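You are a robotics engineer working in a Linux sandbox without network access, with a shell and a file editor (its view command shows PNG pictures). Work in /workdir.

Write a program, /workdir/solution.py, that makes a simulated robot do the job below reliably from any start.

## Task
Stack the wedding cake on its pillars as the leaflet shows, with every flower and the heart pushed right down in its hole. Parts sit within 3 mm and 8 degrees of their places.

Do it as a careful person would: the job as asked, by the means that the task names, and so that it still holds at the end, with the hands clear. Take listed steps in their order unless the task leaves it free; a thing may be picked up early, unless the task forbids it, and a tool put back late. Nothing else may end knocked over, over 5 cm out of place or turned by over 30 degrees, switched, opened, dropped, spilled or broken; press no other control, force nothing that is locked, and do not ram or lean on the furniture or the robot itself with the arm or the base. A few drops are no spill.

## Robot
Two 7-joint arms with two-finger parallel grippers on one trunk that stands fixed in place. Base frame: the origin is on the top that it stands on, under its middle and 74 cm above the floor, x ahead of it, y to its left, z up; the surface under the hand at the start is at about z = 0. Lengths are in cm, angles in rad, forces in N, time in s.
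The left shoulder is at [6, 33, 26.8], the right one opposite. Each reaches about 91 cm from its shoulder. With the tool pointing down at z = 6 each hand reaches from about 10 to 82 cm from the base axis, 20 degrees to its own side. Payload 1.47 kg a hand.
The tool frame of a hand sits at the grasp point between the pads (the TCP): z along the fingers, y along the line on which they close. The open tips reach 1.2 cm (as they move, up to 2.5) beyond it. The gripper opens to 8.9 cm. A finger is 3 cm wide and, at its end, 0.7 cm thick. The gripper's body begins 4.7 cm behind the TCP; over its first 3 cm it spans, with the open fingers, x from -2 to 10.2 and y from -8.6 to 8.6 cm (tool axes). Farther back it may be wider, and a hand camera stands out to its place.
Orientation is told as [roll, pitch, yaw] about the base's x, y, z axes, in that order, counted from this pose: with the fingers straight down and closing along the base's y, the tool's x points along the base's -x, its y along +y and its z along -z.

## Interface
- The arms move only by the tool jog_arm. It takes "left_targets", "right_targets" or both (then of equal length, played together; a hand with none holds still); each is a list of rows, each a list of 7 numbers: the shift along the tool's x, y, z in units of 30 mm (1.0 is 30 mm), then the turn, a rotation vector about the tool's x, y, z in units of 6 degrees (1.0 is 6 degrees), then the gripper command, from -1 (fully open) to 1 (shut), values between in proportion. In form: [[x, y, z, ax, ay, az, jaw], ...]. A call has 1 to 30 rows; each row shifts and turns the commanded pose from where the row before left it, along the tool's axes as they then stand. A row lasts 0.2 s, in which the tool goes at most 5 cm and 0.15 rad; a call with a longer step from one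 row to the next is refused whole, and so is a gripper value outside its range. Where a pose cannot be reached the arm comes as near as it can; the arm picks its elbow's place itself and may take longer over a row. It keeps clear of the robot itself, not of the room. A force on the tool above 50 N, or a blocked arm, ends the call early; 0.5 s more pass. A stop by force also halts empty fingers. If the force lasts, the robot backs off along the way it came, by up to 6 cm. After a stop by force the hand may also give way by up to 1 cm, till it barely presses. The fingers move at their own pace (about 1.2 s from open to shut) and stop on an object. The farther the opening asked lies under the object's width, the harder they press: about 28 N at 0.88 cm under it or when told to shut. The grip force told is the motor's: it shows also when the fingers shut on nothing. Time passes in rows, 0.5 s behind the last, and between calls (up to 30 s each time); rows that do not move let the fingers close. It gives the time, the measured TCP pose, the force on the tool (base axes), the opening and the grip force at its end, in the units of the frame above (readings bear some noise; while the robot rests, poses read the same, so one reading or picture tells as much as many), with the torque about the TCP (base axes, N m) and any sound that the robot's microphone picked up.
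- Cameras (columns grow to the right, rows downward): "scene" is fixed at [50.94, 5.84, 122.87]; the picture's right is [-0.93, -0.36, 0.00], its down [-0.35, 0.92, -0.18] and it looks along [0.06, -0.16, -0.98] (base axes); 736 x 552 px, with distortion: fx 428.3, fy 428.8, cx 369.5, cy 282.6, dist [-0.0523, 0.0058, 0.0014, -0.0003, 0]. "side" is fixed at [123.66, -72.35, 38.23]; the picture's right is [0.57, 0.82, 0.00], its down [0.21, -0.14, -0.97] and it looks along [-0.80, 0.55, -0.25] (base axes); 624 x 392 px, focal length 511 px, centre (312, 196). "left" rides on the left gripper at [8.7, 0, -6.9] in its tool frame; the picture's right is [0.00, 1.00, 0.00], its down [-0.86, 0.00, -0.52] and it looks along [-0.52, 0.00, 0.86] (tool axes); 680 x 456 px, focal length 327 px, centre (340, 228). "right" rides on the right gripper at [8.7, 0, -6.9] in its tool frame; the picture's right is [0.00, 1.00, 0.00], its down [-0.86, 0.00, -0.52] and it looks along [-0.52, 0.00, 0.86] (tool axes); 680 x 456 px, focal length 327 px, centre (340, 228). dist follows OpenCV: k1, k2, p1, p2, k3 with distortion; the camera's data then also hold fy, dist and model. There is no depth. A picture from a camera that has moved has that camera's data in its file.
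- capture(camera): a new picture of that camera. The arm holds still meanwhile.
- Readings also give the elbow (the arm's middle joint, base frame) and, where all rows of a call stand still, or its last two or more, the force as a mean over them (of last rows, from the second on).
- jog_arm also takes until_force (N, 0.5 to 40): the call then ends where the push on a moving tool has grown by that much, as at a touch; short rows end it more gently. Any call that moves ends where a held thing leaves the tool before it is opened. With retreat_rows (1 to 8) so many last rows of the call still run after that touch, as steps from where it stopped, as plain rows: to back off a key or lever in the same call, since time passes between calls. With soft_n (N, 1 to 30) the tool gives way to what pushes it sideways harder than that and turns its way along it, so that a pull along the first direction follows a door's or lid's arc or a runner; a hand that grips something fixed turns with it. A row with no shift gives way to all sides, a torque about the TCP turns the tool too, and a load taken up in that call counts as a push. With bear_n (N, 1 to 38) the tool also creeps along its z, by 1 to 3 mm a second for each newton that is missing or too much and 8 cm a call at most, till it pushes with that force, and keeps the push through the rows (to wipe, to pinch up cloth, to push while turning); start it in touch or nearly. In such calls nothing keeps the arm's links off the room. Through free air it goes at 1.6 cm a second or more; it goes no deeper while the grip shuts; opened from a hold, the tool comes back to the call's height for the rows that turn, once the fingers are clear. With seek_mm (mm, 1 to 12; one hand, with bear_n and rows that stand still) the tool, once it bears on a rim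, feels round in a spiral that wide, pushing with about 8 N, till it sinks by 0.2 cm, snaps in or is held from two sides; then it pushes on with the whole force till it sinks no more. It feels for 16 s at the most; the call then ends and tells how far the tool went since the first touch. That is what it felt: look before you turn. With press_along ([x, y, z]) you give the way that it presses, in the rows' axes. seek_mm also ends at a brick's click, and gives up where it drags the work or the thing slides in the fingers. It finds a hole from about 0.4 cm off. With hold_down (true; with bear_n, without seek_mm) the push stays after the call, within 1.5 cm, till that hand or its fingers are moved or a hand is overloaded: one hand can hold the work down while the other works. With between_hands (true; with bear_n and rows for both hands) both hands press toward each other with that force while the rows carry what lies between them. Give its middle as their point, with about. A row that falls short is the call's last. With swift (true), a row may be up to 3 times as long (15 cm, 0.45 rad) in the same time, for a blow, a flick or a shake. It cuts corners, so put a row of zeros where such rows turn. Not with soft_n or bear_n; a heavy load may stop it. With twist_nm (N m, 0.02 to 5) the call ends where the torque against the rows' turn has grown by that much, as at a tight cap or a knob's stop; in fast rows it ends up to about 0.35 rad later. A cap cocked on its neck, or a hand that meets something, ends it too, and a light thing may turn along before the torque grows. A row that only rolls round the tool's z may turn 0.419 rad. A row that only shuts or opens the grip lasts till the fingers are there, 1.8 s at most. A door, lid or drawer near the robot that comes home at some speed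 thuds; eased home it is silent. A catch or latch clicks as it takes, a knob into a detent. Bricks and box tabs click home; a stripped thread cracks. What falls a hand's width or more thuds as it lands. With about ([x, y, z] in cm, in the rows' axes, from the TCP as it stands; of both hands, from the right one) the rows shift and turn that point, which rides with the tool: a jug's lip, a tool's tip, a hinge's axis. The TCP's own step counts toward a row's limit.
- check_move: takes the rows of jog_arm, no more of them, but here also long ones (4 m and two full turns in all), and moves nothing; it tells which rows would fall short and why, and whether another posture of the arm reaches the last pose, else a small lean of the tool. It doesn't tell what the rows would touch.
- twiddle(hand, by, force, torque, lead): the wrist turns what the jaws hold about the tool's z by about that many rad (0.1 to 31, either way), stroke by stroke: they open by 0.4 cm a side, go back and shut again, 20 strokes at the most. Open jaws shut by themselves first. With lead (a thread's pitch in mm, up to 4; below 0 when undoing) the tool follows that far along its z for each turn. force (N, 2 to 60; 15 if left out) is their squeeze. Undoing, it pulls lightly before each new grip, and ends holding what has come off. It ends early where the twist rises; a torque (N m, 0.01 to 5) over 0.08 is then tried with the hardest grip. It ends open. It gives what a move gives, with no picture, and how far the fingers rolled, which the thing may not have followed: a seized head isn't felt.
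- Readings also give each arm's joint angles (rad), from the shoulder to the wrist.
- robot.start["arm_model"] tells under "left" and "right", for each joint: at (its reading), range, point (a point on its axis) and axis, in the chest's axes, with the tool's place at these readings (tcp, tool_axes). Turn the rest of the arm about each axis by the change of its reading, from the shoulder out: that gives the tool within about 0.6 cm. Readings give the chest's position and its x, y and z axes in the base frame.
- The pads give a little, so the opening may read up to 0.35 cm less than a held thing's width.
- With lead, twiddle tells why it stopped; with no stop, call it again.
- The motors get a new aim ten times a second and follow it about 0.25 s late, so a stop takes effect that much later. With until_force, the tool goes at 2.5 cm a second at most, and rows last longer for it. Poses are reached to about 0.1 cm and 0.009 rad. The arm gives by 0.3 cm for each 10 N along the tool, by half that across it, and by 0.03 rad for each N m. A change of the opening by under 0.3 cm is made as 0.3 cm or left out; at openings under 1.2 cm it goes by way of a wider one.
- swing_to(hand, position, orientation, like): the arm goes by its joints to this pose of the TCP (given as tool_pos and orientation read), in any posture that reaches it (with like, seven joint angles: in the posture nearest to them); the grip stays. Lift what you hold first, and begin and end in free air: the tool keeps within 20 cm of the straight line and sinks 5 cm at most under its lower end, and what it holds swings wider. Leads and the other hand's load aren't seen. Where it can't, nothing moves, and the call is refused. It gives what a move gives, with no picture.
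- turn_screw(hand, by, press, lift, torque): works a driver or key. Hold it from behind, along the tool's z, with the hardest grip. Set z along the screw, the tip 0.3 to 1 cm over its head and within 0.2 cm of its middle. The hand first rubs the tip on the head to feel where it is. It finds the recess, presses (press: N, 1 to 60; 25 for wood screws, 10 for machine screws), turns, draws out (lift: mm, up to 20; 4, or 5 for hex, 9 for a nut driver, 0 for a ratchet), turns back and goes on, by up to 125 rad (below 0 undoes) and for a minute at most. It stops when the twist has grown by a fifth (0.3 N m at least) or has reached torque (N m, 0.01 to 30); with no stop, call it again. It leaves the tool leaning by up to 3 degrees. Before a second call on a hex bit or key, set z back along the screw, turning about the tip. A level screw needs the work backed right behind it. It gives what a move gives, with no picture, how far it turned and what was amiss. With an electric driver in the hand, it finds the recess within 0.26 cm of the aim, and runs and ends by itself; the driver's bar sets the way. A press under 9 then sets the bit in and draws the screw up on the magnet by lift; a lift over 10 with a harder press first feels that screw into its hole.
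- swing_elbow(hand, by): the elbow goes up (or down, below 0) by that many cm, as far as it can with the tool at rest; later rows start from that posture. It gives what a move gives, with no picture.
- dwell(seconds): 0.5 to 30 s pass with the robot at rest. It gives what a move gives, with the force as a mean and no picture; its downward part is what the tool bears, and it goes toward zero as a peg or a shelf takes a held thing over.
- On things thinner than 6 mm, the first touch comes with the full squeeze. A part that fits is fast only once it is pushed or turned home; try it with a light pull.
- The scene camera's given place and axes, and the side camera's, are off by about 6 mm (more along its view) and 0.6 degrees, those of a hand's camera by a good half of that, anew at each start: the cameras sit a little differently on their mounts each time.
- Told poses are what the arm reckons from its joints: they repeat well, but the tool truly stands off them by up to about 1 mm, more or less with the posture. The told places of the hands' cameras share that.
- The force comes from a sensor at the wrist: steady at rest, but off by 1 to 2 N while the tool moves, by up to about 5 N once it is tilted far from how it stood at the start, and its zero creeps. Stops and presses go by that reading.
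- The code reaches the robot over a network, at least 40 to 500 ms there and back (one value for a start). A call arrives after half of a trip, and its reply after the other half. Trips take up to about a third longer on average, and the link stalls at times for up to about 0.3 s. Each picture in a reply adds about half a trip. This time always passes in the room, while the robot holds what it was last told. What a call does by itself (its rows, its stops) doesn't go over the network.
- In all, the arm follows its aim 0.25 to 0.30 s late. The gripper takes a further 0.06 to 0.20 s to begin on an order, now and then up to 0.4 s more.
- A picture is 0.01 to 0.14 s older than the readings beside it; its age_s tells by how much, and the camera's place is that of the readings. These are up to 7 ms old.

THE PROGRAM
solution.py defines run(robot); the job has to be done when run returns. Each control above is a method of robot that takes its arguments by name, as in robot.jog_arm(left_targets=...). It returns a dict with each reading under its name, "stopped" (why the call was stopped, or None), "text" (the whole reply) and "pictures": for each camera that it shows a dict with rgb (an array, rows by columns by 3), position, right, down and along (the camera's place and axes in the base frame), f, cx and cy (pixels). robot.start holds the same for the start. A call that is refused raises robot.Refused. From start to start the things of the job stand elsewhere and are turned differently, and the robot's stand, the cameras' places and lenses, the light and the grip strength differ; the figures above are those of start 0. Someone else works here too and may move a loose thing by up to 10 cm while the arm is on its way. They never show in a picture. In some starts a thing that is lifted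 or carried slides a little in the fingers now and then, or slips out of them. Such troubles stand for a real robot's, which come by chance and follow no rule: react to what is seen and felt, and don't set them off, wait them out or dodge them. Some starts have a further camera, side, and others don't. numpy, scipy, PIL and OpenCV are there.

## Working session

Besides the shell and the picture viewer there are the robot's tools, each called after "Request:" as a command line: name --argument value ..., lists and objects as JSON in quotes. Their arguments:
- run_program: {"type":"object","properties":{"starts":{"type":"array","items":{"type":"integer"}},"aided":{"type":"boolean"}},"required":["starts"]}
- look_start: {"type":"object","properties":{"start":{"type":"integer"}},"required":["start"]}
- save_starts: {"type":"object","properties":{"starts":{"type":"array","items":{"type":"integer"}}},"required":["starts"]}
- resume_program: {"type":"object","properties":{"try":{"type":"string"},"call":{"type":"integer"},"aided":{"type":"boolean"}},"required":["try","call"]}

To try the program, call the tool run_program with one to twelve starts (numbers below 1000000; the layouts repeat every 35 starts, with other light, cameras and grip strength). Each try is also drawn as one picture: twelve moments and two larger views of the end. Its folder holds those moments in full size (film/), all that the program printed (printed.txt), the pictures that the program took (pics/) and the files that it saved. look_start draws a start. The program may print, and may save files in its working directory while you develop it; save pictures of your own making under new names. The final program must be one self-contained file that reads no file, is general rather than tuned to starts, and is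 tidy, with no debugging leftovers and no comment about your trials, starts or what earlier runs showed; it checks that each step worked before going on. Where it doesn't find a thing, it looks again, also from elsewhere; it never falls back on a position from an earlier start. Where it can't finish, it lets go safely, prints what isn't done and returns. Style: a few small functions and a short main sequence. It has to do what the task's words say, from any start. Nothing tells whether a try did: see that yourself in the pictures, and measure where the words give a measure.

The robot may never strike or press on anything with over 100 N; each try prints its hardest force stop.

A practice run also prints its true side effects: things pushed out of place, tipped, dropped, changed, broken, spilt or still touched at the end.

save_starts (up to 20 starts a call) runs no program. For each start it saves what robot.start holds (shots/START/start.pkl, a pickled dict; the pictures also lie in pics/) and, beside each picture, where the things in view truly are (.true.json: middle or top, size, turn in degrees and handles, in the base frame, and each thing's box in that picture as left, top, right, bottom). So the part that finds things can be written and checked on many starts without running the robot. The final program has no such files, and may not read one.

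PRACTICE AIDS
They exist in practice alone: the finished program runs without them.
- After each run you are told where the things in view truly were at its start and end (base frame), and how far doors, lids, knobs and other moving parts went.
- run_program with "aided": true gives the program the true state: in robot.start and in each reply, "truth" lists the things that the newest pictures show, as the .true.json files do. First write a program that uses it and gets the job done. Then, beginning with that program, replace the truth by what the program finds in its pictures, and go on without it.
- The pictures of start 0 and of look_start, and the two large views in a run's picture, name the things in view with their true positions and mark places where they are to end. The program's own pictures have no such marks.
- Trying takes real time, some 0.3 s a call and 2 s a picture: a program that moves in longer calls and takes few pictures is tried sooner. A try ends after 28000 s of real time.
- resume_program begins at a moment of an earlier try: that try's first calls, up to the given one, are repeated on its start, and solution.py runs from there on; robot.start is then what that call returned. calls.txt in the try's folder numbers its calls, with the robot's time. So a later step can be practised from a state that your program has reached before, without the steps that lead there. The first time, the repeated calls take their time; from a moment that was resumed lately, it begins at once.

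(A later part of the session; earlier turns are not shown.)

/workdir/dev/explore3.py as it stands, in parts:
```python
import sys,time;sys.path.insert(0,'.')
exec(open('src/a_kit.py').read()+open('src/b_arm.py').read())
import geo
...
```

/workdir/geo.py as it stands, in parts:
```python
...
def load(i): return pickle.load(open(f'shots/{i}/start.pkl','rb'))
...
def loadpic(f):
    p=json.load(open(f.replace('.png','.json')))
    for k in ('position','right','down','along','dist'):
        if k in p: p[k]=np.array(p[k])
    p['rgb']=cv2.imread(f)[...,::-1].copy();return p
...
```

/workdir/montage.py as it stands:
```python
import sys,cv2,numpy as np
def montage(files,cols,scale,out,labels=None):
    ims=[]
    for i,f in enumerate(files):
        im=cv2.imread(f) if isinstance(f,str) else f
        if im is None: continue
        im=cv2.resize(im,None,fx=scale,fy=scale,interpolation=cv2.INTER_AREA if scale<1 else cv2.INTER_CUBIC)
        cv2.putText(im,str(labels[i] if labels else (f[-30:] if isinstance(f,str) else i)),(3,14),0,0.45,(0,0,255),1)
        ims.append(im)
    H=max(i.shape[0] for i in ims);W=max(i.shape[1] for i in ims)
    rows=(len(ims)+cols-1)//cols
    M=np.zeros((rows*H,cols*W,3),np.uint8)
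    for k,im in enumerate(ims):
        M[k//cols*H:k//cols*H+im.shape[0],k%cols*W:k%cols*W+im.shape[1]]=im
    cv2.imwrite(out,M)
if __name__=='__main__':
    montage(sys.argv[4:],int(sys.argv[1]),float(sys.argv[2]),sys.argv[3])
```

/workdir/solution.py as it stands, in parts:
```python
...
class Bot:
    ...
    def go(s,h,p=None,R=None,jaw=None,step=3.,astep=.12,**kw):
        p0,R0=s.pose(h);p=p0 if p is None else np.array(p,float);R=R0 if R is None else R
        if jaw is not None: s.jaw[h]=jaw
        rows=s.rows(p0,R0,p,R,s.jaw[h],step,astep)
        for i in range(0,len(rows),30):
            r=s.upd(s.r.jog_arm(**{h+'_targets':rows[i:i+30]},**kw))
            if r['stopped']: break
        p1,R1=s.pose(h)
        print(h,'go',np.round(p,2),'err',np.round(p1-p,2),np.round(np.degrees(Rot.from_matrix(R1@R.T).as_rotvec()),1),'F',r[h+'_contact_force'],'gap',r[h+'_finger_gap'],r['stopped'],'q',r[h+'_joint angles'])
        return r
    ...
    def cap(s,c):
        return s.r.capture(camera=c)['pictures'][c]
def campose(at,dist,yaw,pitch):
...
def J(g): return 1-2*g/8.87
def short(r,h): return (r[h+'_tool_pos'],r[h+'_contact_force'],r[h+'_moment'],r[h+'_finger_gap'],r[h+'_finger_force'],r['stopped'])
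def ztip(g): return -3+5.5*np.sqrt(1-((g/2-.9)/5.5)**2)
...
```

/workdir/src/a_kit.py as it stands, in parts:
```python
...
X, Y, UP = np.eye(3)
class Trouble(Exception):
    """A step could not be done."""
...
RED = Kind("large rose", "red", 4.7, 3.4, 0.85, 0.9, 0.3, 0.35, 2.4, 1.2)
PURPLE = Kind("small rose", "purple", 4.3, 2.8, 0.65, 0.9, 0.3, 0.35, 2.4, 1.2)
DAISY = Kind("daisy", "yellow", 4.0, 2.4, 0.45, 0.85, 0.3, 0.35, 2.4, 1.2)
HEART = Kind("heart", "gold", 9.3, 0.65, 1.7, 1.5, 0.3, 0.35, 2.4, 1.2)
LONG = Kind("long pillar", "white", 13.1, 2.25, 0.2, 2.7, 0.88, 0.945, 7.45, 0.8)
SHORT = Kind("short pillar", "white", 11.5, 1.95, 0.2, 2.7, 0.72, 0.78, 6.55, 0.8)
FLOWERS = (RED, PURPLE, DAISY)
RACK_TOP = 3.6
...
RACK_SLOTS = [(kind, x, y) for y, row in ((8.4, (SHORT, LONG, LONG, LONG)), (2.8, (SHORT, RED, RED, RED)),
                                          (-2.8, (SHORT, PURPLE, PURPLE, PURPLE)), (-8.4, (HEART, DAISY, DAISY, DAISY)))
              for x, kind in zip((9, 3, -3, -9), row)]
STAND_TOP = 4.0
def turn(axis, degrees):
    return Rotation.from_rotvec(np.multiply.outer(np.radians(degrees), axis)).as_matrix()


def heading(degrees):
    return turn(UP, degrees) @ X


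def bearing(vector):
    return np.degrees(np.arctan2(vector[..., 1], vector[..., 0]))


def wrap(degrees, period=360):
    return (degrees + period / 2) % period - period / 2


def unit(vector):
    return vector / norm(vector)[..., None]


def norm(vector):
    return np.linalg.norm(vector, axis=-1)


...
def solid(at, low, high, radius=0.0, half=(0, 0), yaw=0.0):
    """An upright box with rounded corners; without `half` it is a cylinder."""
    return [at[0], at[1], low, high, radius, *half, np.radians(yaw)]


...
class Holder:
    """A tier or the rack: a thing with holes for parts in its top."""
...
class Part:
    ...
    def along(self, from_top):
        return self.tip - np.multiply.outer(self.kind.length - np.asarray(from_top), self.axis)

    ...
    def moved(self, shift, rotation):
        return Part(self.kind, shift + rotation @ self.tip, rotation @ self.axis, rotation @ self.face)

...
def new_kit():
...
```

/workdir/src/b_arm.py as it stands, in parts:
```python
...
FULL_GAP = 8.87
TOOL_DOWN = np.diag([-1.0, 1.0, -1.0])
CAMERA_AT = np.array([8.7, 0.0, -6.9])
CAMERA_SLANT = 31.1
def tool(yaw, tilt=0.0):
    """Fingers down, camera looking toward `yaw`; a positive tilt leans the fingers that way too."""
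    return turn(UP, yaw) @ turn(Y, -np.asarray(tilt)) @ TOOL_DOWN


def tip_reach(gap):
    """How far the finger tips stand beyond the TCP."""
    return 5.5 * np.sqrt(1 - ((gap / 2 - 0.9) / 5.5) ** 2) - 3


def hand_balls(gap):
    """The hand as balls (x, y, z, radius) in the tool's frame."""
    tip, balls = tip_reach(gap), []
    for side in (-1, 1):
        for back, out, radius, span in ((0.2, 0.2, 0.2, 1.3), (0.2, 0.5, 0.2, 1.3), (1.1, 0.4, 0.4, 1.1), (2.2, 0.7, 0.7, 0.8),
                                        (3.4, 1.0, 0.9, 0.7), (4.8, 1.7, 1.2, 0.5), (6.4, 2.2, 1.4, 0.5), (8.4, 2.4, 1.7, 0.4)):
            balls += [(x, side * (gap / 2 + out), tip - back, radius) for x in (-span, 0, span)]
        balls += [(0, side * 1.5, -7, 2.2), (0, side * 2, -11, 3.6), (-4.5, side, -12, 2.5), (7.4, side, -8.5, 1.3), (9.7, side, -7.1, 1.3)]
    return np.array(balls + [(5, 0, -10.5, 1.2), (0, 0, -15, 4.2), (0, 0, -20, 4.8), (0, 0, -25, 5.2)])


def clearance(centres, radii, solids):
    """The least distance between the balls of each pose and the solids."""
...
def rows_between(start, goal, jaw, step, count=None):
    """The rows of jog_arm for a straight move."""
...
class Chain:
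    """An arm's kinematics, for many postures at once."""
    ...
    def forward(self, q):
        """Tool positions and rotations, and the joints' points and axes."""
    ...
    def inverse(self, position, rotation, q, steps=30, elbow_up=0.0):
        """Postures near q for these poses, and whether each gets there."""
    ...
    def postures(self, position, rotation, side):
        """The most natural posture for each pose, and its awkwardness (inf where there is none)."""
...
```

```bash
cd /workdir && python3 - <<'EOF'
s=open('src/b_arm.py').read()
s=s.replace("balls += [(0, side * 1.5, -7, 2.2), (0, side * 2, -11, 3.6), (-4.5, side, -12, 2.5), (7.4, side, -8.5, 1.3), (9.7, side, -7.1, 1.3)]",
"balls += [(0, side, -6.7, 2), (0, side * 3.2, -6.7, 2), (0, side * 2, -11, 3.5), (-4, side, -10.3, 1.5),\n                  (-4, side, -13, 1.5), (7.9, side * 0.8, -8.2, 1.3), (9.4, side * 0.8, -7.4, 1.3)]")
s+='''class Arm:
    """One arm: its readings, its moves, and the choice of poses that keep clear of things."""

    def __init__(self, world, name):
        self.world, self.name = world, name
        self.side = 1 if name == "right" else -1
        self.chain = Chain(world.robot.start, name)
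        self.jaw = -1.0
        self.load = None

    def read(self, what):
        return np.array(self.world.state[f"{self.name}_{what}"])

    @property
    def pose(self):
        return self.read("tool_pos"), Rotation.from_euler("xyz", self.read("orientation")).as_matrix() @ TOOL_DOWN

    @property
    def gap(self):
        return float(self.read("finger_gap"))

    def facing(self, point):
        """The tool's yaw that leaves the wrist in the middle of its range at this point."""
        return bearing(self.chain.points[0] - point)

    def balls(self, gap):
        balls = hand_balls(gap)
        if self.load:
            kind = self.load.kind
            shank = self.load.along(np.linspace(2, kind.length - kind.shank, 6))
            balls = np.r_[balls, np.c_[shank, np.full(6, kind.shank)]]
        return balls

    def body(self, q, gap):
        """Centres and radii of the balls of hand, load and links in each posture."""
        position, rotation, points, _ = self.chain.forward(q)
        balls = self.balls(gap)
        links = np.concatenate([np.linspace(points[:, 3], points[:, 4], 5, axis=1), points[:, 2:3]], 1)
        return (np.concatenate([position[:, None] + balls[:, :3] @ rotation.swapaxes(1, 2), links], 1),
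                np.r_[balls[:, 3], np.full(6, 6.0)])

    def solids(self):
        centres, radii = self.body(self.read("joint angles")[None], self.gap)
        return [solid(at, at[2] - radius, at[2] + radius, radius) for at, radius in zip(centres[0], radii) if radius > 0.5]

    def room(self, positions, rotations, gap, solids, loaded=True):
        balls = self.balls(gap) if loaded else hand_balls(gap)
        return clearance(positions[:, None] + balls[:, :3] @ rotations.swapaxes(1, 2), balls[:, 3], solids)

    def choose(self, positions, rotations, costs, backs, gap, solids, least=0.15, wanted=1.2):
        """The best of these poses, each entered from its position + back: its index and entry posture."""
        backs = np.broadcast_to(backs, positions.shape)
        room = np.min([self.room(positions + share * backs, rotations, gap, solids, False) for share in (0, 0.2, 0.5, 1)], 0)
        costs = np.where(room < least, np.inf, costs + 2 * (wanted - room).clip(0))
        order = np.argsort(costs)[:np.isfinite(costs).sum()]
        for batch in np.split(order, [40, 200]):
            if len(batch):
                q, awkward = self.chain.postures(positions[batch], rotations[batch], self.side)
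                q, reached = self.chain.inverse(positions[batch] + backs[batch], rotations[batch], q, 10)
                total = np.where(reached, costs[batch] + awkward, np.inf)
                if np.isfinite(total.min()):
                    return batch[total.argmin()], q[total.argmin()]
        raise Trouble(f"the {self.name} hand has no room or reach there")

    def route(self, goal):
        """The shortest list of postures that leads to `goal` clear of everything."""
        start, gap = self.read("joint angles"), max(self.gap, (1 - self.jaw) * FULL_GAP / 2)
        solids = self.world.solids() + self.world.other(self).solids()
        seeds = np.repeat(np.linspace(start, goal, 3), 4, 0)
        position, rotation, _, _ = self.chain.forward(seeds)
        raised, _ = self.chain.inverse(position + np.outer(np.tile([5, 11, 19, 30], 3), UP), rotation, seeds, 12)
        nodes = np.r_[[start, goal], raised]
        room = clearance(*self.body(nodes, gap), solids)
        lack = {}
        paths = [(0, *via, 1) for count in (0, 1, 2) for via in product(range(2, len(nodes)), repeat=count) if via == tuple(sorted(set(via)))]
        for a, b in {leg for path in paths for leg in zip(path, path[1:])}:
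            shares = np.linspace(0, 1, 17)
            wanted = np.minimum(2.5, np.minimum(room[a] + 8 * shares if a == 0 else 9, room[b] + 8 * (1 - shares) if b == 1 else 9))
            lack[a, b] = (wanted - clearance(*self.body(np.linspace(nodes[a], nodes[b], 17), gap), solids)).max().clip(0)
        best = min(paths, key=lambda path: sum(0.3 + norm(nodes[a] - nodes[b]) + 4 * lack[a, b] for a, b in zip(path, path[1:])))
        if max(lack[leg] for leg in zip(best, best[1:])) > 2:
            raise Trouble(f"the {self.name} hand finds no clear way")
        return nodes[list(best[1:])]

    def swing(self, q, pose=None, splits=2):
        position, rotation = pose or [value[0] for value in self.chain.forward(q[None])[:2]]
        try:
            reply = self.world.call("swing_to", hand=self.name, position=position.tolist(), like=q.tolist(),
                                    orientation=Rotation.from_matrix(rotation @ TOOL_DOWN).as_euler("xyz").tolist())
        except self.world.robot.Refused:
            if not splits:
                raise Trouble(f"the {self.name} arm cannot swing there") from None
            self.swing((q + self.read("joint angles")) / 2, None, splits - 1)
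            return self.swing(q, pose, splits - 1)
        self.check_load()
        if reply["stopped"] and norm(self.pose[0] - position) > 1:
            raise Trouble(f"the {self.name} arm was stopped: {reply['stopped']}")

    def travel(self, position, rotation, q):
        *vias, goal = self.route(q)
        for via in vias:
            self.swing(via)
        self.swing(goal, (position, rotation))

    def jog(self, position, rotation=None, step=2.5, **guard):
        """Moves straight; tells whether something stopped it."""
        start = self.pose
        rows = rows_between(start, (position, start[1] if rotation is None else rotation), self.jaw, step)
        for first in range(0, len(rows), 30):
            reply = self.world.call("jog_arm", **{f"{self.name}_targets": rows[first:first + 30]}, **guard)
            self.check_load()
            if reply["stopped"]:
                return True
        return False

    def shift(self, by, **options):
        return self.jog(self.pose[0] + by, **options)

    def fingers(self, gap):
        jaw = float(np.clip(1 - 2 * gap / FULL_GAP, -1, 1))
        if jaw != self.jaw:
            self.jaw = jaw
            self.world.call("jog_arm", **{f"{self.name}_targets": [[0.0] * 6 + [jaw]]})

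    def check_load(self):
        if self.load and self.gap < (1 - self.jaw) * FULL_GAP / 2 + 0.15:
            name, self.load = self.load.kind.name, None
            raise Trouble(f"a {name} slipped out of the {self.name} hand")

    def aim_camera(self, at, distance, yaw, pitch):
        """Brings the hand's camera to look at a point, as nearly as it can from the way asked."""
        off_yaw, off_pitch, farther = np.array(list(product(range(-90, 91, 15), (0, -12, 12, -25), (0, 6, 14))), float).T
        rotations = tool(yaw + off_yaw, 90 - pitch - off_pitch - CAMERA_SLANT)
        sight = turn(Y, -CAMERA_SLANT) @ UP
        positions = at - np.einsum("nij,nj->ni", rotations, CAMERA_AT + np.outer(distance + farther, sight))
        solids = self.world.solids() + self.world.other(self).solids()
        costs = np.abs(off_yaw) / 30 + np.abs(off_pitch) / 15 + farther / 8
        best, q = self.choose(positions, rotations, costs, np.zeros(3), self.gap, solids, 2, 3.5)
        self.travel(positions[best], rotations[best], q)

    def look(self, at, distance, twist=0, pitch=85):
        self.aim_camera(at, distance, self.facing(at) + twist, pitch)
        return self.world.capture(self.name)

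    def park(self):
        """Goes up and out to its own side."""
        at = self.chain.points[0] + [34, -self.side * 3, 10]
        if norm(self.pose[0] - at) > 2:
            rotation = tool(180)
            self.travel(at, rotation, self.chain.postures(at[None], rotation[None], self.side)[0][0])


'''
open('src/b_arm.py','w').write(s)
EOF
cat > src/c_see.py <<'EOF'
# ---------------------------------------------------------------- pictures

SOCKET = 0.5    # radius of the socket in a pillar's cap


class View:
    """A picture with its camera; `mount` corrects the camera's told place and axes."""

    def __init__(self, camera, picture, mount):
        self.camera, self.picture, self.mount = camera, picture, mount
        self.focal = np.array([picture["f"], picture.get("fy", picture["f"])])
        self.centre = np.array([picture["cx"], picture["cy"]])
        self.dist = np.zeros(5) if picture.get("dist") is None else np.array(picture["dist"], float)
        self.rgb = cv2.GaussianBlur(np.asarray(picture["rgb"], np.float32), (0, 0), 0.7)
        self.grey = self.rgb.mean(2)
        self.found = {}

    @property
    def frame(self):
        axes = np.array([self.picture[axis] for axis in ("right", "down", "along")]).T
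        return self.picture["position"] + axes @ self.mount[:3], axes @ Rotation.from_rotvec(self.mount[3:], degrees=True).as_matrix()

    def pixel(self, points):
        origin, axes = self.frame
        local = (points - origin) @ axes
        x, y = np.moveaxis(local[..., :2] / local[..., 2:].clip(0.1), -1, 0)
        k1, k2, p1, p2, k3 = self.dist
        r2 = x * x + y * y
        gain = 1 + r2 * (k1 + r2 * (k2 + r2 * k3))
        bent = [x * gain + 2 * p1 * x * y + p2 * (r2 + 2 * x * x), y * gain + p1 * (r2 + 2 * y * y) + 2 * p2 * x * y]
        return np.stack(bent, -1) * self.focal + self.centre

    def rays(self, pixels):
        """Lines of sight, scaled to unit depth."""
        flat = ((pixels - self.centre) / self.focal).reshape(-1, 2)
        if len(flat):
            flat = cv2.undistortPoints(flat[:, None], np.eye(3), self.dist)[:, 0]
        return np.c_[flat, np.ones(len(flat))] @ self.frame[1].T

    def sample(self, image, points, outside=0.0):
        pixels = self.pixel(points)
        return map_coordinates(image, [pixels[..., 1], pixels[..., 0]], order=1, cval=outside)

    def shows(self, points):
        pixels = self.pixel(points)
        return ((pixels > 8) & (pixels < np.array(self.grey.shape[::-1]) - 8)).all(-1)

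    @cached_property
    def tints(self):
        """How red and how blue each pixel is against green, without the picture's colour cast."""
        logs = np.log(self.rgb + 10)
        tints = logs[..., ::2] - logs[..., 1:2]
        plain = (np.abs(tints).max(2) < 0.2) & (self.grey > 60)
        return np.moveaxis(tints - np.median(tints[plain], 0), 2, 0)

    def mask(self, colour):
        if colour == "dark":
            return self.grey < 0.72 * cv2.morphologyEx(self.grey, cv2.MORPH_CLOSE, np.ones((55, 55)))
        red, blue = self.tints
        return {"red": (red > 0.42) & (blue > -0.08),
                "purple": (blue > 0.28) & (red > 0.03) & (red < blue),
                "yellow": (red > 0.02) & (red - blue > 0.42) & (blue < -0.26),
                "gold": (red > 0.05) & (red - blue > 0.55) & (blue < -0.35),
                "green": (red < -0.1) & (blue < -0.15)}[colour]

    def blobs(self, colour):
        """Patches of a colour: their middles, and their longer and shorter radii, in pixels."""
        if colour not in self.found:
            mask = self.mask(colour).astype(np.uint8)
            if colour != "dark":
                mask = cv2.morphologyEx(mask, cv2.MORPH_CLOSE, np.ones((3, 3)))
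            found = []
            for outline in cv2.findContours(mask, cv2.RETR_LIST, cv2.CHAIN_APPROX_NONE)[0]:
                moments, area = cv2.moments(outline), cv2.contourArea(outline, True)
                if area < -2:
                    spread = np.linalg.eigvalsh([[moments["mu20"], moments["mu11"]], [moments["mu11"], moments["mu02"]]])
                    found.append([moments["m10"] / -area, moments["m01"] / -area, *0.5 + 2 * np.sqrt(spread[::-1].clip(0) / -area)])
            self.found[colour] = np.reshape(found, (-1, 4))
        return self.found[colour]

    def spots(self, colour, height, radius):
        """Where round patches of this colour and size lie, if they are at this height."""
        blobs, origin = self.blobs(colour), self.frame[0]
        rays = self.rays(blobs[:, :2])
        depth = (height - origin[2]) / rays[:, 2]
        size = np.sqrt(blobs[:, 2] * blobs[:, 3]) * depth / self.focal[0] / radius
        return (origin + rays * depth[:, None])[(size > 0.6) & (size < 1.5) & (blobs[:, 2] < 2.2 * blobs[:, 3])]

    def spot_near(self, colour, point, radius, within):
        spots = self.spots(colour, point[2], radius)
        if len(spots) and norm(spots - point).min() < within:
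            return spots[norm(spots - point).argmin()]

    def hole_near(self, point, radius, within):
        """The exact middle of a hole, from its rim."""
        middle = self.spot_near("dark", point, radius, within)
        if middle is None:
            return None
        spokes, steps = heading(np.arange(0, 360, 10.0)), np.linspace(0.4, 1.7, 40) * radius
        for _ in range(2):
            profiles = self.sample(self.grey, middle + spokes[:, None] * steps[:, None])
            rim = steps[np.gradient(profiles, axis=1).argmax(1)]
            fit = least_squares(lambda v: spokes[:, :2] @ v[:2] + v[2] - rim, [0, 0, radius], loss="cauchy", f_scale=0.02)
            middle = middle + [*fit.x[:2], 0]
        return middle if np.median(np.abs(fit.fun)) < 0.04 else None


def marks(holder):
    """What may be seen of each slot: its hole, or the top of its part. Yields slot, colour, point, radius."""
    for slot, (kind, _, _) in enumerate(holder.slots):
        yield slot, "dark", holder.hole(slot), kind.hole
        if kind in FLOWERS:
            yield slot, kind.colour, holder.part(slot).head, kind.width / 2
        elif kind is not HEART:
            yield slot, "dark", holder.part(slot).along(0), SOCKET


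def locate(holder, views, level, near=None):
    """Finds the pattern of a holder whose underside is at `level`; tells whether it did."""
    model = Holder(holder.name, holder.slots, holder.height, holder.radius, holder.plate, level * UP)
    pairs = [(slot, *point[:2], *spot[:2]) for view in views for slot, colour, point, radius in marks(model)
             for spot in view.spots(colour, point[2], radius) if spot[2] < view.frame[0][2] and norm(spot) < 110]
    if not pairs:
        return False
    slots, own, seen = np.split(np.array(pairs), [1, 3], 1)
    votes = []
    for yaw in range(0, 120 if holder.plate else 360, 2):
        centres = seen - own @ turn(UP, yaw)[:2, :2].T
        counts = cKDTree(centres).query_ball_point(centres, 0.7, return_length=True)
        if near is not None:
            counts *= norm(centres - near[:2]) < 13
        agree = norm(centres - centres[counts.argmax()]) < 0.7
        votes.append((counts.max() and len(set(slots[agree, 0])), counts.max() - centres[agree].std(0).sum(), yaw, agree))
    found, _, yaw, agree = max(votes, key=lambda vote: vote[:2])
    if found < (4 if holder.plate else 7):
        return False
    fit = least_squares(lambda v: (own[agree] @ turn(UP, v[2])[:2, :2].T + v[:2] - seen[agree]).ravel(), [*seen[agree].mean(0), yaw])
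    holder.base, holder.yaw = np.array([*fit.x[:2], level]), fit.x[2]
    return True


def refine(holders, views, mounts=()):
    """Fits the holders' poses, and the mounts given, to the marks in the views."""
    sightings = []
    for view, holder in product(views, holders):
        for index, (_, colour, point, radius) in enumerate(marks(holder)):
            distance = norm(point - view.frame[0])
            spot = view.hole_near(point, radius, 0.8) if colour == "dark" else view.spot_near(colour, point, radius, 0.8)
            if spot is not None and distance < 60:
                blur = 0.3 if point[2] == holder.hole(0)[2] else 0.3 + 30 / distance
                sightings.append((view, holder, index, view.pixel(spot), blur))

    def misses(values):
        for holder, (x, y, yaw) in zip(holders, values[:3 * len(holders)].reshape(-1, 3)):
            holder.base, holder.yaw = np.array([x, y, holder.base[2]]), yaw
        for mount, value in zip(mounts, values[3 * len(holders):].reshape(-1, 6)):
            mount[:] = value
        points = {holder: [mark[2] for mark in marks(holder)] for holder in holders}
        seen = [(view.pixel(points[holder][index]) - pixel) / blur for view, holder, index, pixel, blur in sightings]
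        return np.concatenate(seen + [mount / 0.35 for mount in mounts] + [(values - first) / 20])

    first = np.concatenate([[*holder.base[:2], holder.yaw] for holder in holders] + list(mounts))
    misses(least_squares(misses, first, loss="soft_l1", max_nfev=25).x)


def occupancy(holder, views):
    """The slots whose part is seen, and those seen to be empty."""
    taken, empty = set(), set()
    for view, (slot, colour, point, radius) in product(views, marks(holder)):
        if view.spot_near(colour, point, radius, 0.5) is not None:
            (empty if point[2] == holder.hole(slot)[2] else taken).add(slot)
    return taken, empty


EOF
cat > src/d_job.py <<'EOF'
# ---------------------------------------------------------------- the table and what stands on it

FIXTURES = ([solid((0, 0), -9, -1, 200), solid((0, 0), 0, 7.5, 5.2), solid((-3, 0), 7, 10, 0, (10, 2.8))]
            + [solid((1.5 - z / 4, 0), z - 5, z + 5, 3) for z in range(15, 70, 10)])
LOOKOUTS = {"right": [(56, -20), (48, -5), (62, -34), (36, -18)], "left": [(29, 14), (42, 2), (26, 28), (22, 4)]}


class World:
    """The robot, and what is known of the things before it."""

    def __init__(self, robot):
        self.robot, self.state = robot, dict(robot.start)
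        self.left, self.right = Arm(self, "left"), Arm(self, "right")
        self.mounts = {camera: np.zeros(6) for camera in ("left", "right", "scene")}
        self.rack, self.tiers = new_kit()
        self.stands, self.loose = [], []

    def call(self, control, **arguments):
        reply = getattr(self.robot, control)(**arguments)
        self.state.update(reply)
        return reply

    def capture(self, camera):
        return View(camera, self.call("capture", camera=camera)["pictures"][camera], self.mounts[camera])

    def other(self, arm):
        return self.left if arm is self.right else self.right

    def solids(self, without=None):
        things = [holder for holder in (self.rack, *self.tiers) if holder.base is not None] + self.loose
        return FIXTURES + self.stands + [piece for thing in things if thing is not without for piece in thing.solids()]


def overview(world, number):
    return [arm.look(np.array([*LOOKOUTS[arm.name][number], 0.0]), 50 + 4 * (number > 0), pitch=90) for arm in (world.right, world.left)]


def survey(world):
    """Finds the rack and the tiers, and from close views of them how the hand cameras sit."""
    bottom, middle, top = world.tiers
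    views, levels = [], {world.rack: 0, bottom: 0, middle: STAND_TOP, top: STAND_TOP}
    for number in range(len(LOOKOUTS["right"])):
        views += overview(world, number)
        missing = [holder for holder in levels if not locate(holder, views, levels[holder])]
        if not missing:
            break
    else:
        raise Trouble(f"the {missing[0].name} is not in sight")
    world.rack.filled = set(range(len(RACK_SLOTS)))
    for arm, sights in ((world.left, ((top, 0), (middle, -60), (middle, 60), (bottom, 0))),
                        (world.right, ((bottom, -70), (bottom, 70), (world.rack, 0)))):
        world.other(arm).park()
        views += [arm.look(holder.base + holder.height * UP, 30 if holder is world.rack else 23, twist) for holder, twist in sights]
    for _ in range(2):
        refine(list(levels), views, [world.mounts["left"], world.mounts["right"]])
    taken, empty = occupancy(world.rack, views)
    world.rack.filled = {slot for slot, (kind, _, _) in enumerate(RACK_SLOTS) if slot in taken or kind not in FLOWERS}


def remeasure(world, holder, arm):
    """Looks at a holder from above, and from elsewhere if need be, and takes its pose anew."""
    views = []
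    for distance, twist in ((24, 0), (36, 50), (46, -50)):
        views.append(arm.look(holder.base + holder.height * UP, distance + 6 * (holder is world.rack), twist))
        if locate(holder, views[-1:], holder.base[2], holder.base):
            return refine([holder], views[-1:])
    raise Trouble(f"the {holder.name} is not in sight")


# ---------------------------------------------------------------- flowers, pillars and the heart

def grasp(world, arm, part, solids):
    """The best grasp of an upright part: tool position, rotation, way back and entry posture."""
    kind = part.kind
    yaws = bearing(part.face) + np.array([90, -90]) if kind is HEART else np.arange(0, 360, 15.0)
    rotations = tool(yaws)
    positions = part.head - rotations[:, :, 2] * (tip_reach(kind.width) - kind.bite)
    costs = np.abs(wrap(yaws - 180)) / 90
    best, q = arm.choose(positions, rotations, costs, 7 * UP, kind.width + 1.2, solids)
    return positions[best], rotations[best], 7 * UP, q


def pick(world, arm, kind):
    rack = world.rack
    slots = [slot for slot in sorted(rack.filled) if RACK_SLOTS[slot][0] is kind]
    if not slots:
        return False
    slot = slots[0]
    part = rack.part(slot)
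    rack.filled.discard(slot)
    position, rotation, back, q = grasp(world, arm, part, world.solids())
    rack.filled.add(slot)
    arm.fingers(kind.width + 1.2)
    arm.travel(position + back, rotation, q)
    view = world.capture(arm.name)
    log("before pick", kind.name, occupancy(rack, [view]), slot)
    if arm.jog(position, rotation, until_force=6):
        raise Trouble("the hand met something on its way down")
    arm.fingers(kind.width - (0.7 if kind in FLOWERS else 1.2))
    position, rotation = arm.pose
    log("gripped", arm.gap, arm.read("finger_force"))
    rack.filled.discard(slot)
    arm.load = part.moved(-rotation.T @ position, rotation.T)
    arm.load.tip[1] = 0
    arm.shift((RACK_TOP - kind.racked + 2.5) * UP)
    return True


def upright(load, yaws):
    """Tool rotations that point the load straight down."""
    return turn(UP, yaws) @ Rotation.align_vectors([-UP], [TOOL_DOWN @ load.axis])[0].as_matrix() @ TOOL_DOWN


def insert(world, arm, tier, slot):
    kind, hole, seat = arm.load.kind, tier.hole(slot), tier.part(slot)
    hover = 1.6 if kind.shank < 0.5 else 3.6
    yaws = tier.yaw + np.arange(0, 360, 60.0) if kind is HEART else np.arange(0, 360, 15.0)
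    rotations = upright(arm.load, yaws)
    back = (kind.sink + hover) * UP
    best, q = arm.choose(seat.tip - rotations @ arm.load.tip, rotations, np.abs(wrap(yaws - 180)) / 90, back, kind.width + 1.0, world.solids())
    rotation = rotations[best]
    arm.travel(seat.tip + back - rotation @ arm.load.tip, rotation, q)
    own, across = world.capture(arm.name), world.capture(world.other(arm).name)
    seen = own.hole_near(hole, kind.hole, 0.6)
    log("hover", kind.name, "hole off", None if seen is None else (seen - hole).round(2), "gap", arm.gap, record=dict(load=arm.load, pose=arm.pose, hole=hole))
    hole = hole if seen is None else seen
    arm.jog(hole + 0.4 * UP - rotation @ arm.load.tip, rotation)
    for force in (3, 6, 12):
        arm.jog(hole - (kind.sink + 0.4) * UP - rotation @ arm.load.tip, rotation, step=0.5, until_force=force)
        depth = hole[2] - arm.load.moved(*arm.pose).tip[2]
        log("  push", force, "depth", round(depth, 2), arm.read("contact_force"), arm.gap)
        if depth < 0.4:
            raise Trouble(f"a {kind.name} missed its hole")
        if depth > kind.sink - 0.15:
            break
    arm.load = None
    arm.fingers(kind.width + 1.0)
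    tier.filled.add(slot)
    arm.shift((kind.head + kind.bite + 1.5) * UP)


def press(arm, part):
    """Pushes a part right down with the shut fingers; tells how much too high it still stands."""
    arm.fingers(0.3)
    rotation = arm.pose[1]
    top = part.along(0) + tip_reach(0.3) * UP
    arm.jog(top + 1.0 * UP, rotation)
    arm.jog(top - 0.6 * UP, rotation, step=0.3, until_force=4)
    proud = arm.pose[0][2] - top[2]
    arm.shift(3 * UP)
    return proud


def fill(world, tier, kind):
    arm = world.right
    slots = [slot for slot, (wanted, _, _) in enumerate(tier.slots) if wanted is kind]
    for slot in sorted(slots, key=lambda slot: tier.hole(slot)[1]):
        world.left.aim_camera(tier.hole(slot) + 2 * UP, 25, -90, 18)
        if pick(world, arm, kind):
            insert(world, arm, tier, slot)
            log("  proud", round(press(arm, tier.part(slot)), 2))


# ---------------------------------------------------------------- tiers

CRADLE_GAP = 5.0


def cradle(plate, tilt, lean):
    """A hand at the +x side of a plate, its slanted fingers under the rim: pose from the plate's middle."""
    rotation = turn(X, lean) @ tool(180 * (tilt > 0), tilt)
    edges = np.array([[-1.55 * np.sign(tilt), side * CRADLE_GAP / 2, tip_reach(CRADLE_GAP) - 1.7] for side in (-1, 1)]) @ rotation.T
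    edges += np.outer((edges[:, 2].mean() - edges[:, 2]) / rotation[2, 2], rotation[:, 2])
    chord = edges[1] - edges[0]
    outward = unit(np.cross(chord, UP)) * np.sign(chord[1])
    square = turn(UP, -bearing(outward))
    return square @ (outward * np.sqrt(plate ** 2 - chord @ chord / 4) - edges.mean(0)), square @ rotation


def carry_path(start, goal, spin):
    """Middles and turns of a tier on its way up, across and down."""
    high = max(start[2], goal[2]) + 2.5
    corners = np.array([[*start, 0], [*start[:2], high, 0], [*goal[:2], high, spin], [*goal, spin]])
    return np.concatenate([np.linspace(a, b, count, endpoint=False) for a, b, count in zip(corners, corners[1:], (5, 12, 1))] + [corners[3:]])


def holds(world, arm, tier, path):
    """For each side of the tier that this hand can carry it by: cost, pose from its middle, entry posture."""
    shapes = list(product((-14, -20, -28, 16, 25), (-24, -12, 0, 12, 24)))
    sides = np.arange(-10, 135, 5.0) + 180 * (arm is world.right)
    local = [cradle(tier.plate, *shape) for shape in shapes]
    offsets = np.concatenate([turn(UP, sides) @ position for position, _ in local])
    rotations = np.concatenate([turn(UP, sides) @ rotation for _, rotation in local])
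    costs = np.repeat([abs(lean) / 40 + abs(abs(tilt) - 22) / 30 for tilt, lean in shapes], len(sides))
    sides, solids = np.tile(sides, len(shapes)), world.solids(without=tier)
    room = np.min([arm.room(path[k, :3] + (offsets + out * heading(sides)) @ turn(UP, path[k, 3]).T, turn(UP, path[k, 3]) @ rotations, CRADLE_GAP, solids)
                   for k, out in ((0, 0), (0, 0.8), (1, 0), (-1, 0), (-1, 1.2))], 0)
    keep = np.flatnonzero(room > 0.2)
    if not len(keep):
        return []
    q, awkward = arm.chain.postures(path[0, :3] + offsets[keep], rotations[keep], arm.side)
    entry, able = arm.chain.inverse(path[0, :3] + offsets[keep] + 10 * UP, rotations[keep], q, 10)
    for *middle, spin in path[1:]:
        before = q
        q, reached = arm.chain.inverse(middle + offsets[keep] @ turn(UP, spin).T, turn(UP, spin) @ rotations[keep], q, 5)
        able &= reached & (np.abs(q - before).max(1) < 0.7)
    total = costs[keep] + 1.5 * (2 - room[keep]).clip(0) + awkward / 2
    return [(total[i], sides[k], offsets[k], rotations[k], entry[i]) for i, k in enumerate(keep) if able[i] and np.isfinite(total[i])]


def plan_carry(world, tier, goal, yaw):
    """The path for a tier, and the two hands' holds that lie about opposite each other."""
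    plans = []
    least = wrap(yaw - tier.yaw, 120)
    for spin in (least, least - 120 * np.sign(least)):
        path = carry_path(tier.base, goal, spin)
        left, right = (holds(world, arm, tier, path) for arm in (world.left, world.right))
        plans += [(a[0] + b[0] + abs(b[1] - a[1] - 180) / 10 + abs(spin) / 60, path, {world.left: a[1:], world.right: b[1:]})
                  for a, b in product(left, right) if abs(b[1] - a[1] - 180) <= 15]
    if not plans:
        raise Trouble(f"there is no way to hold the {tier.name}")
    return min(plans, key=lambda plan: plan[0])[1:]


class Cradle:
    """Both hands, moved as one about the middle of a tier."""

    def __init__(self, world, grips):
        self.world, self.grips = world, grips
        self.aims = {arm: arm.pose for arm in grips}

    def move(self, stations, out, step=1.5, **guard):
        """Goes through stations (x, y, z, turn), the fingers `out` from the rim; tells whether it was stopped."""
        rows = {arm: [] for arm in self.grips}
        for *middle, spin in stations:
            goals = {arm: (middle + turn(UP, spin) @ (offset + out * heading(side)), turn(UP, spin) @ rotation)
                     for arm, (side, offset, rotation, _) in self.grips.items()}
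            count = max(len(rows_between(self.aims[arm], goals[arm], arm.jaw, step)) for arm in rows)
            for arm in rows:
                rows[arm] += rows_between(self.aims[arm], goals[arm], arm.jaw, step, count)
            self.aims = goals
        for first in range(0, len(rows[self.world.left]), 30):
            if self.world.call("jog_arm", **{f"{arm.name}_targets": rows[arm][first:first + 30] for arm in rows}, **guard)["stopped"]:
                self.aims = {arm: arm.pose for arm in rows}
                return True
        return False

    def forces(self):
        """The weight on the hands, and how hard they squeeze."""
        self.world.call("dwell", seconds=0.5)
        forces = {arm: arm.read("contact_force") for arm in self.grips}
        return -sum(forces.values())[2], np.mean([force @ heading(self.grips[arm][0]) for arm, force in forces.items()])


def stack(world, tier, below):
    pillar = below.part(len(below.slots) - 1)
    goal = np.array([*below.base[:2], pillar.along(0)[2]])
    world.right.park()
    remeasure(world, tier, world.left)
    path, grips = plan_carry(world, tier, goal, below.yaw)
    log("carry", tier.name, tier.base, "spin", path[-1, 3], [(side, np.degrees(np.arccos(-rotation[2, 2])).round(), q.round(1)) for side, _, rotation, q in grips.values()])
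    for arm, (side, offset, rotation, q) in grips.items():
        arm.fingers(CRADLE_GAP)
        arm.travel(tier.base + offset + 0.8 * heading(side) + 10 * UP, rotation, q)
    log("before lift", occupancy(tier, [world.capture("left"), world.capture("right")]))
    hands = Cradle(world, grips)
    if hands.move(path[:1], 0.8, until_force=5):
        raise Trouble("a hand met something on its way down")
    log("  down", [(arm.pose[0] - hands.aims[arm][0]).round(2) for arm in grips])
    empty, _ = hands.forces()
    hands.move(path[:1], -0.3, 0.3)
    log("  in", np.round(hands.forces(), 1), empty)
    hands.move([path[0] + [0, 0, 1.5, 0]], -0.3, 0.4)
    log("  up", np.round(hands.forces(), 1))
    hands.move(path[1:-1], -0.3)
    log("  over", np.round(hands.forces(), 1), [(arm.pose[0] - hands.aims[arm][0]).round(2) for arm in grips])
    for rise in (1.3, 0.9, 0.6, 0.3, 0, -0.3):
        hands.move([path[-1] + [0, 0, rise, 0]], -0.3, 0.3)
        log("  rise", rise, np.round(hands.forces(), 1))
    hands.move([path[-1] + [0, 0, -0.3, 0]], 1.2, 0.3)
    hands.move([path[-1] + [0, 0, 10, 0]], 2.0)
    world.stands.append(solid(tier.base, 0, STAND_TOP, tier.radius * 0.8))
    tier.base, tier.yaw = goal, tier.yaw + path[-1, 3]
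    world.left.park()
    remeasure(world, tier, world.right)
    log("  placed off", (tier.base - goal).round(2), round(wrap(tier.yaw - below.yaw, 120), 1))


def run(robot):
    world = World(robot)
    bottom, middle, top = world.tiers
    try:
        survey(world)
        log("survey", [(h.base[:2].round(2), round(h.yaw, 1)) for h in (world.rack, *world.tiers)], {k: v.round(2) for k, v in world.mounts.items()}, set(range(16)) - world.rack.filled, record=dict(mounts=world.mounts))
        fill(world, bottom, RED)
        fill(world, bottom, LONG)
        stack(world, middle, bottom)
        fill(world, middle, PURPLE)
        fill(world, middle, SHORT)
        stack(world, top, middle)
        fill(world, top, DAISY)
        fill(world, top, HEART)
        world.right.park()
        world.left.park()
    except Trouble as trouble:
        log("TROUBLE", trouble)
        for camera in ("left", "right", "scene"):
            world.capture(camera)
EOF
cat > src/z_dev.py <<'EOF'


import pickle as _pickle
_LOG = {"calls": 0, "t": 0, "records": [], "shots": 0}
np.set_printoptions(suppress=True, legacy="1.25")
_plain_call = World.call


def _counted(self, control, **arguments):
    try:
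        reply = _plain_call(self, control, **arguments)
    except self.robot.Refused as error:
        log("REFUSED", control, str(error)[:150])
        raise
    _LOG["calls"] += 1
    _LOG["shots"] += control == "capture"
    _LOG["t"] = reply.get("t")
    if reply.get("stopped") and "changed by as much as was asked" not in reply["stopped"]:
        log("STOPPED", control, reply["stopped"][:200])
    if reply.get("sound"):
        log("SOUND", reply["sound"])
    return reply


World.call = _counted


def log(*words, record=None):
    print(f"[{_LOG['calls']}|p{_LOG['shots']}]", *words)
    if record is not None:
        _LOG["records"].append((_LOG["shots"], words[:2], {k: (dict(vars(v), kind=v.kind.name) if isinstance(v, Part) else v) for k, v in record.items()}))
        _pickle.dump(_LOG["records"], open("records.pkl", "wb"))
EOF
cat > build.sh <<'EOF'
#!/bin/bash
cd /workdir && cat src/a_kit.py src/b_arm.py src/c_see.py src/d_job.py src/z_dev.py "$@" > solution.py && python3 -m py_compile solution.py
EOF
chmod +x build.sh && ./build.sh && cat > dev/offline.py <<'EOF'
import sys,time;sys.path.insert(0,'/workdir')
exec(open('/workdir/solution.py').read())
import geo,glob,os,pickle
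def V(f,mount=None):
    return View(f.split('_')[-1][:-4],geo.loadpic(f),np.zeros(6) if mount is None else mount)
EOF
python3 - <<'EOF'
exec(open('/workdir/dev/offline.py').read())
d='runs/004_start0/pics/'
m=np.zeros(6)
views=[V(d+n+'_right.png',m) for n in('015','018','021','023','026','028','037','039')]
rack,tiers=new_kit();t=time.time()
for h,l in zip((rack,*tiers),(0,0,4,4)): print(h.name,locate(h,views,l),h.base,h.yaw,time.time()-t)
for _ in range(2): refine([rack,*tiers],views,[m]);print(m,[(h.base,h.yaw) for h in(rack,*tiers)],time.time()-t)
print(occupancy(rack,views))
EOF
```

```text
rack True [ 64.76762511 -27.99966914   0.        ] 135.10431985084114 0.6008498668670654
bottom tier True [47.44190351 -6.5722613   0.        ] 17.709349958993858 0.6523597240447998
middle tier True [24.14047835  7.69187453  4.        ] 23.332117168815987 0.7034285068511963
top tier True [24.1854504  28.02636436  4.        ] 21.50474458337588 0.7326805591583252
[-0.28382     0.19022605 -0.15427964 -0.07247858  0.57380335  0.02144097] [(array([ 64.98237234, -28.15754173,   0.        ]), 135.27787503750378), (array([47.58476863, -6.52232097,  0.        ]), 17.61654972566383), (array([24.077938  ,  8.06112077,  4.        ]), 21.502482867419697), (array([24.24383948, 28.37832053,  4.        ]), 21.51697643274709)] 1.7043604850769043
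[-0.24148013  0.20738173 -0.17324911 -0.02779348  0.47508287  0.01155129] [(array([ 65.01645551, -28.19739854,   0.        ]), 135.30473779379957), (array([47.57982475, -6.52057762,  0.        ]), 17.63490721663104), (array([24.07603625,  8.06188706,  4.        ]), 21.52062112927973), (array([24.24071609, 28.37698012,  4.        ]), 21.54634966378483)] 2.2705631256103516
({0, 1, 2, 3, 4, 5, 6, 7, 8, 9, 10, 11, 13, 14}, {0, 1, 3, 13})
```

Request:
run_program --starts '[0]'

```text
start 0: the program ran to its end; ended at 128 s after 77 calls; force stops 0; side effects: wc pink0 is still touched; picture: runs/008_start0/film.png
truly, at the start (base frame, cm): bottom cake tier middle [47.6, -6.6, 4.4], turned 138.0 degrees; large sugar rose middle [69.4, -36.6, 3.6], turned 135.0 degrees; large sugar rose middle [65.2, -32.4, 3.6], turned 135.0 degrees; large sugar rose middle [61.0, -28.1, 3.6], turned 135.0 degrees; long cake pillar middle [65.5, -40.6, 7.4], turned 135.0 degrees; long cake pillar middle [61.2, -36.3, 7.4], turned 135.0 degrees; long cake pillar middle [57.0, -32.1, 7.4], turned 135.0 degrees; middle cake tier middle [24.1, 8.0, 7.0], turned 142.0 degrees; small sugar rose middle [73.4, -32.7, 3.4], turned 135.0 degrees; small sugar rose middle [69.2, -28.4, 3.4], turned 135.0 degrees; small sugar rose middle [64.9, -24.2, 3.4], turned 135.0 degrees; short cake pillar middle [60.7, -19.9, 6.6], turned 135.0 degrees; short cake pillar middle [56.7, -23.9, 6.6], turned 135.0 degrees; short cake pillar middle [52.8, -27.9, 6.6], turned 135.0 degrees; top cake tier middle [24.3, 28.3, 6.7], turned 142.0 degrees; yellow sugar daisy middle [77.4, -28.7, 3.2], turned 135.0 degrees
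truly, at the end (base frame, cm): bottom cake tier middle [47.6, -6.6, 4.4], turned 138.0 degrees; large sugar rose middle [52.8, -1.0, 10.8], turned 137.0 degrees; large sugar rose middle [40.3, -5.0, 8.7], turned 136.0 degrees; large sugar rose middle [49.9, -13.7, 8.7], turned 136.0 degrees; long cake pillar middle [65.5, -40.6, 7.4], turned 135.0 degrees; long cake pillar middle [61.2, -36.3, 7.4], turned 135.0 degrees; long cake pillar middle [57.0, -32.1, 7.4], turned 135.0 degrees; middle cake tier middle [24.1, 8.0, 7.0], turned 142.0 degrees; small sugar rose middle [73.4, -32.7, 3.4], turned 135.0 degrees; small sugar rose middle [69.2, -28.4, 3.4], turned 135.0 degrees; small sugar rose middle [64.9, -24.2, 3.4], turned 135.0 degrees; short cake pillar middle [60.7, -19.9, 6.6], turned 135.0 degrees; short cake pillar middle [56.7, -23.9, 6.6], turned 135.0 degrees; short cake pillar middle [52.7, -27.9, 6.6], turned 135.0 degrees; top cake tier middle [24.3, 28.3, 6.7], turned 142.0 degrees; yellow sugar daisy middle [77.4, -28.7, 3.2], turned 135.0 degrees
[20|p9] survey [(array([ 65.03, -28.24]), 135.1), (array([47.57, -6.55]), 17.7), (array([24.05,  7.97]), 21.6), (array([24.17, 28.26]), 21.7)] {'left': array([-0.05, -0.02, -0.21, -0.13,  0.07,  0.17]), 'right': array([-0.32,  0.1 , -0.12, -0.29,  0.63, -0.07]), 'scene': array([0., 0., 0., 0., 0., 0.])} {13, 14, 15}
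[25|p10] before pick large rose ({2, 5, 6, 7, 8, 9, 10}, {8, 13}) 5
[27|p10] gripped 3.37 16.2
[32|p12] hover large rose hole off None gap 3.37
[34|p12]   push 3 depth 2.38 [-0.6 -0.1  0.6] 3.37
[40|p12]   proud 0.07
[45|p13] before pick large rose ({3, 6, 7, 9, 10, 11}, {8, 14}) 6
[47|p13] gripped 3.37 16.6
[52|p15] hover large rose hole off [ 0.04  0.01 -0.  ] gap 3.37
[54|p15]   push 3 depth 2.41 [-0.3  0.2  0.6] 3.37
[60|p15]   proud 0.03
[65|p16] before pick large rose ({9, 10, 11, 7}, {2, 4, 5, 8, 15}) 7
[67|p16] gripped 3.37 16.3
[72|p18] hover large rose hole off [0.1  0.02 0.  ] gap 3.37
[74|p18]   push 3 depth 0.37 [ 0.   0.3 -0.1] 3.32
[74|p18] TROUBLE a large rose missed its hole
```

```bash
cd /workdir && cat > dev/show.py <<'EOF'
#!/usr/bin/env python3
# show.py RUN cols scale idx...   (idx = picture numbers pN as in the log, 1-based; optional crop x0:y0:x1:y1 after @)
import sys,glob,cv2;sys.path.insert(0,'/workdir')
from montage import montage
def pics(run):
    d=glob.glob(f'/workdir/runs/{run}*')[0]
    return [f for f in sorted(glob.glob(d+'/pics/*.png'),key=lambda f:int(f.split('/')[-1].split('_')[0])) if '/000_' not in f]
if __name__=='__main__':
    ims=[];lab=[];run=sys.argv[1]
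    for a in sys.argv[4:]:
        a,_,c=a.partition('@')
        if '/' in a: run,a=a.split('/')
        f=pics(run)[int(a)-1 if int(a)>0 else int(a)];im=cv2.imread(f)
        if c: x0,y0,x1,y1=map(int,c.split(':'));im=im[y0:y1,x0:x1]
        ims.append(im);lab.append(f'{run} p{a} '+f.split('/')[-1])
    montage(ims,int(sys.argv[2]),float(sys.argv[3]),'/workdir/tmp/m.png',lab)
EOF
python3 dev/show.py 008 3 0.9 1 2 9 11 12 16 17 18 19
```

```text
(no output)
```

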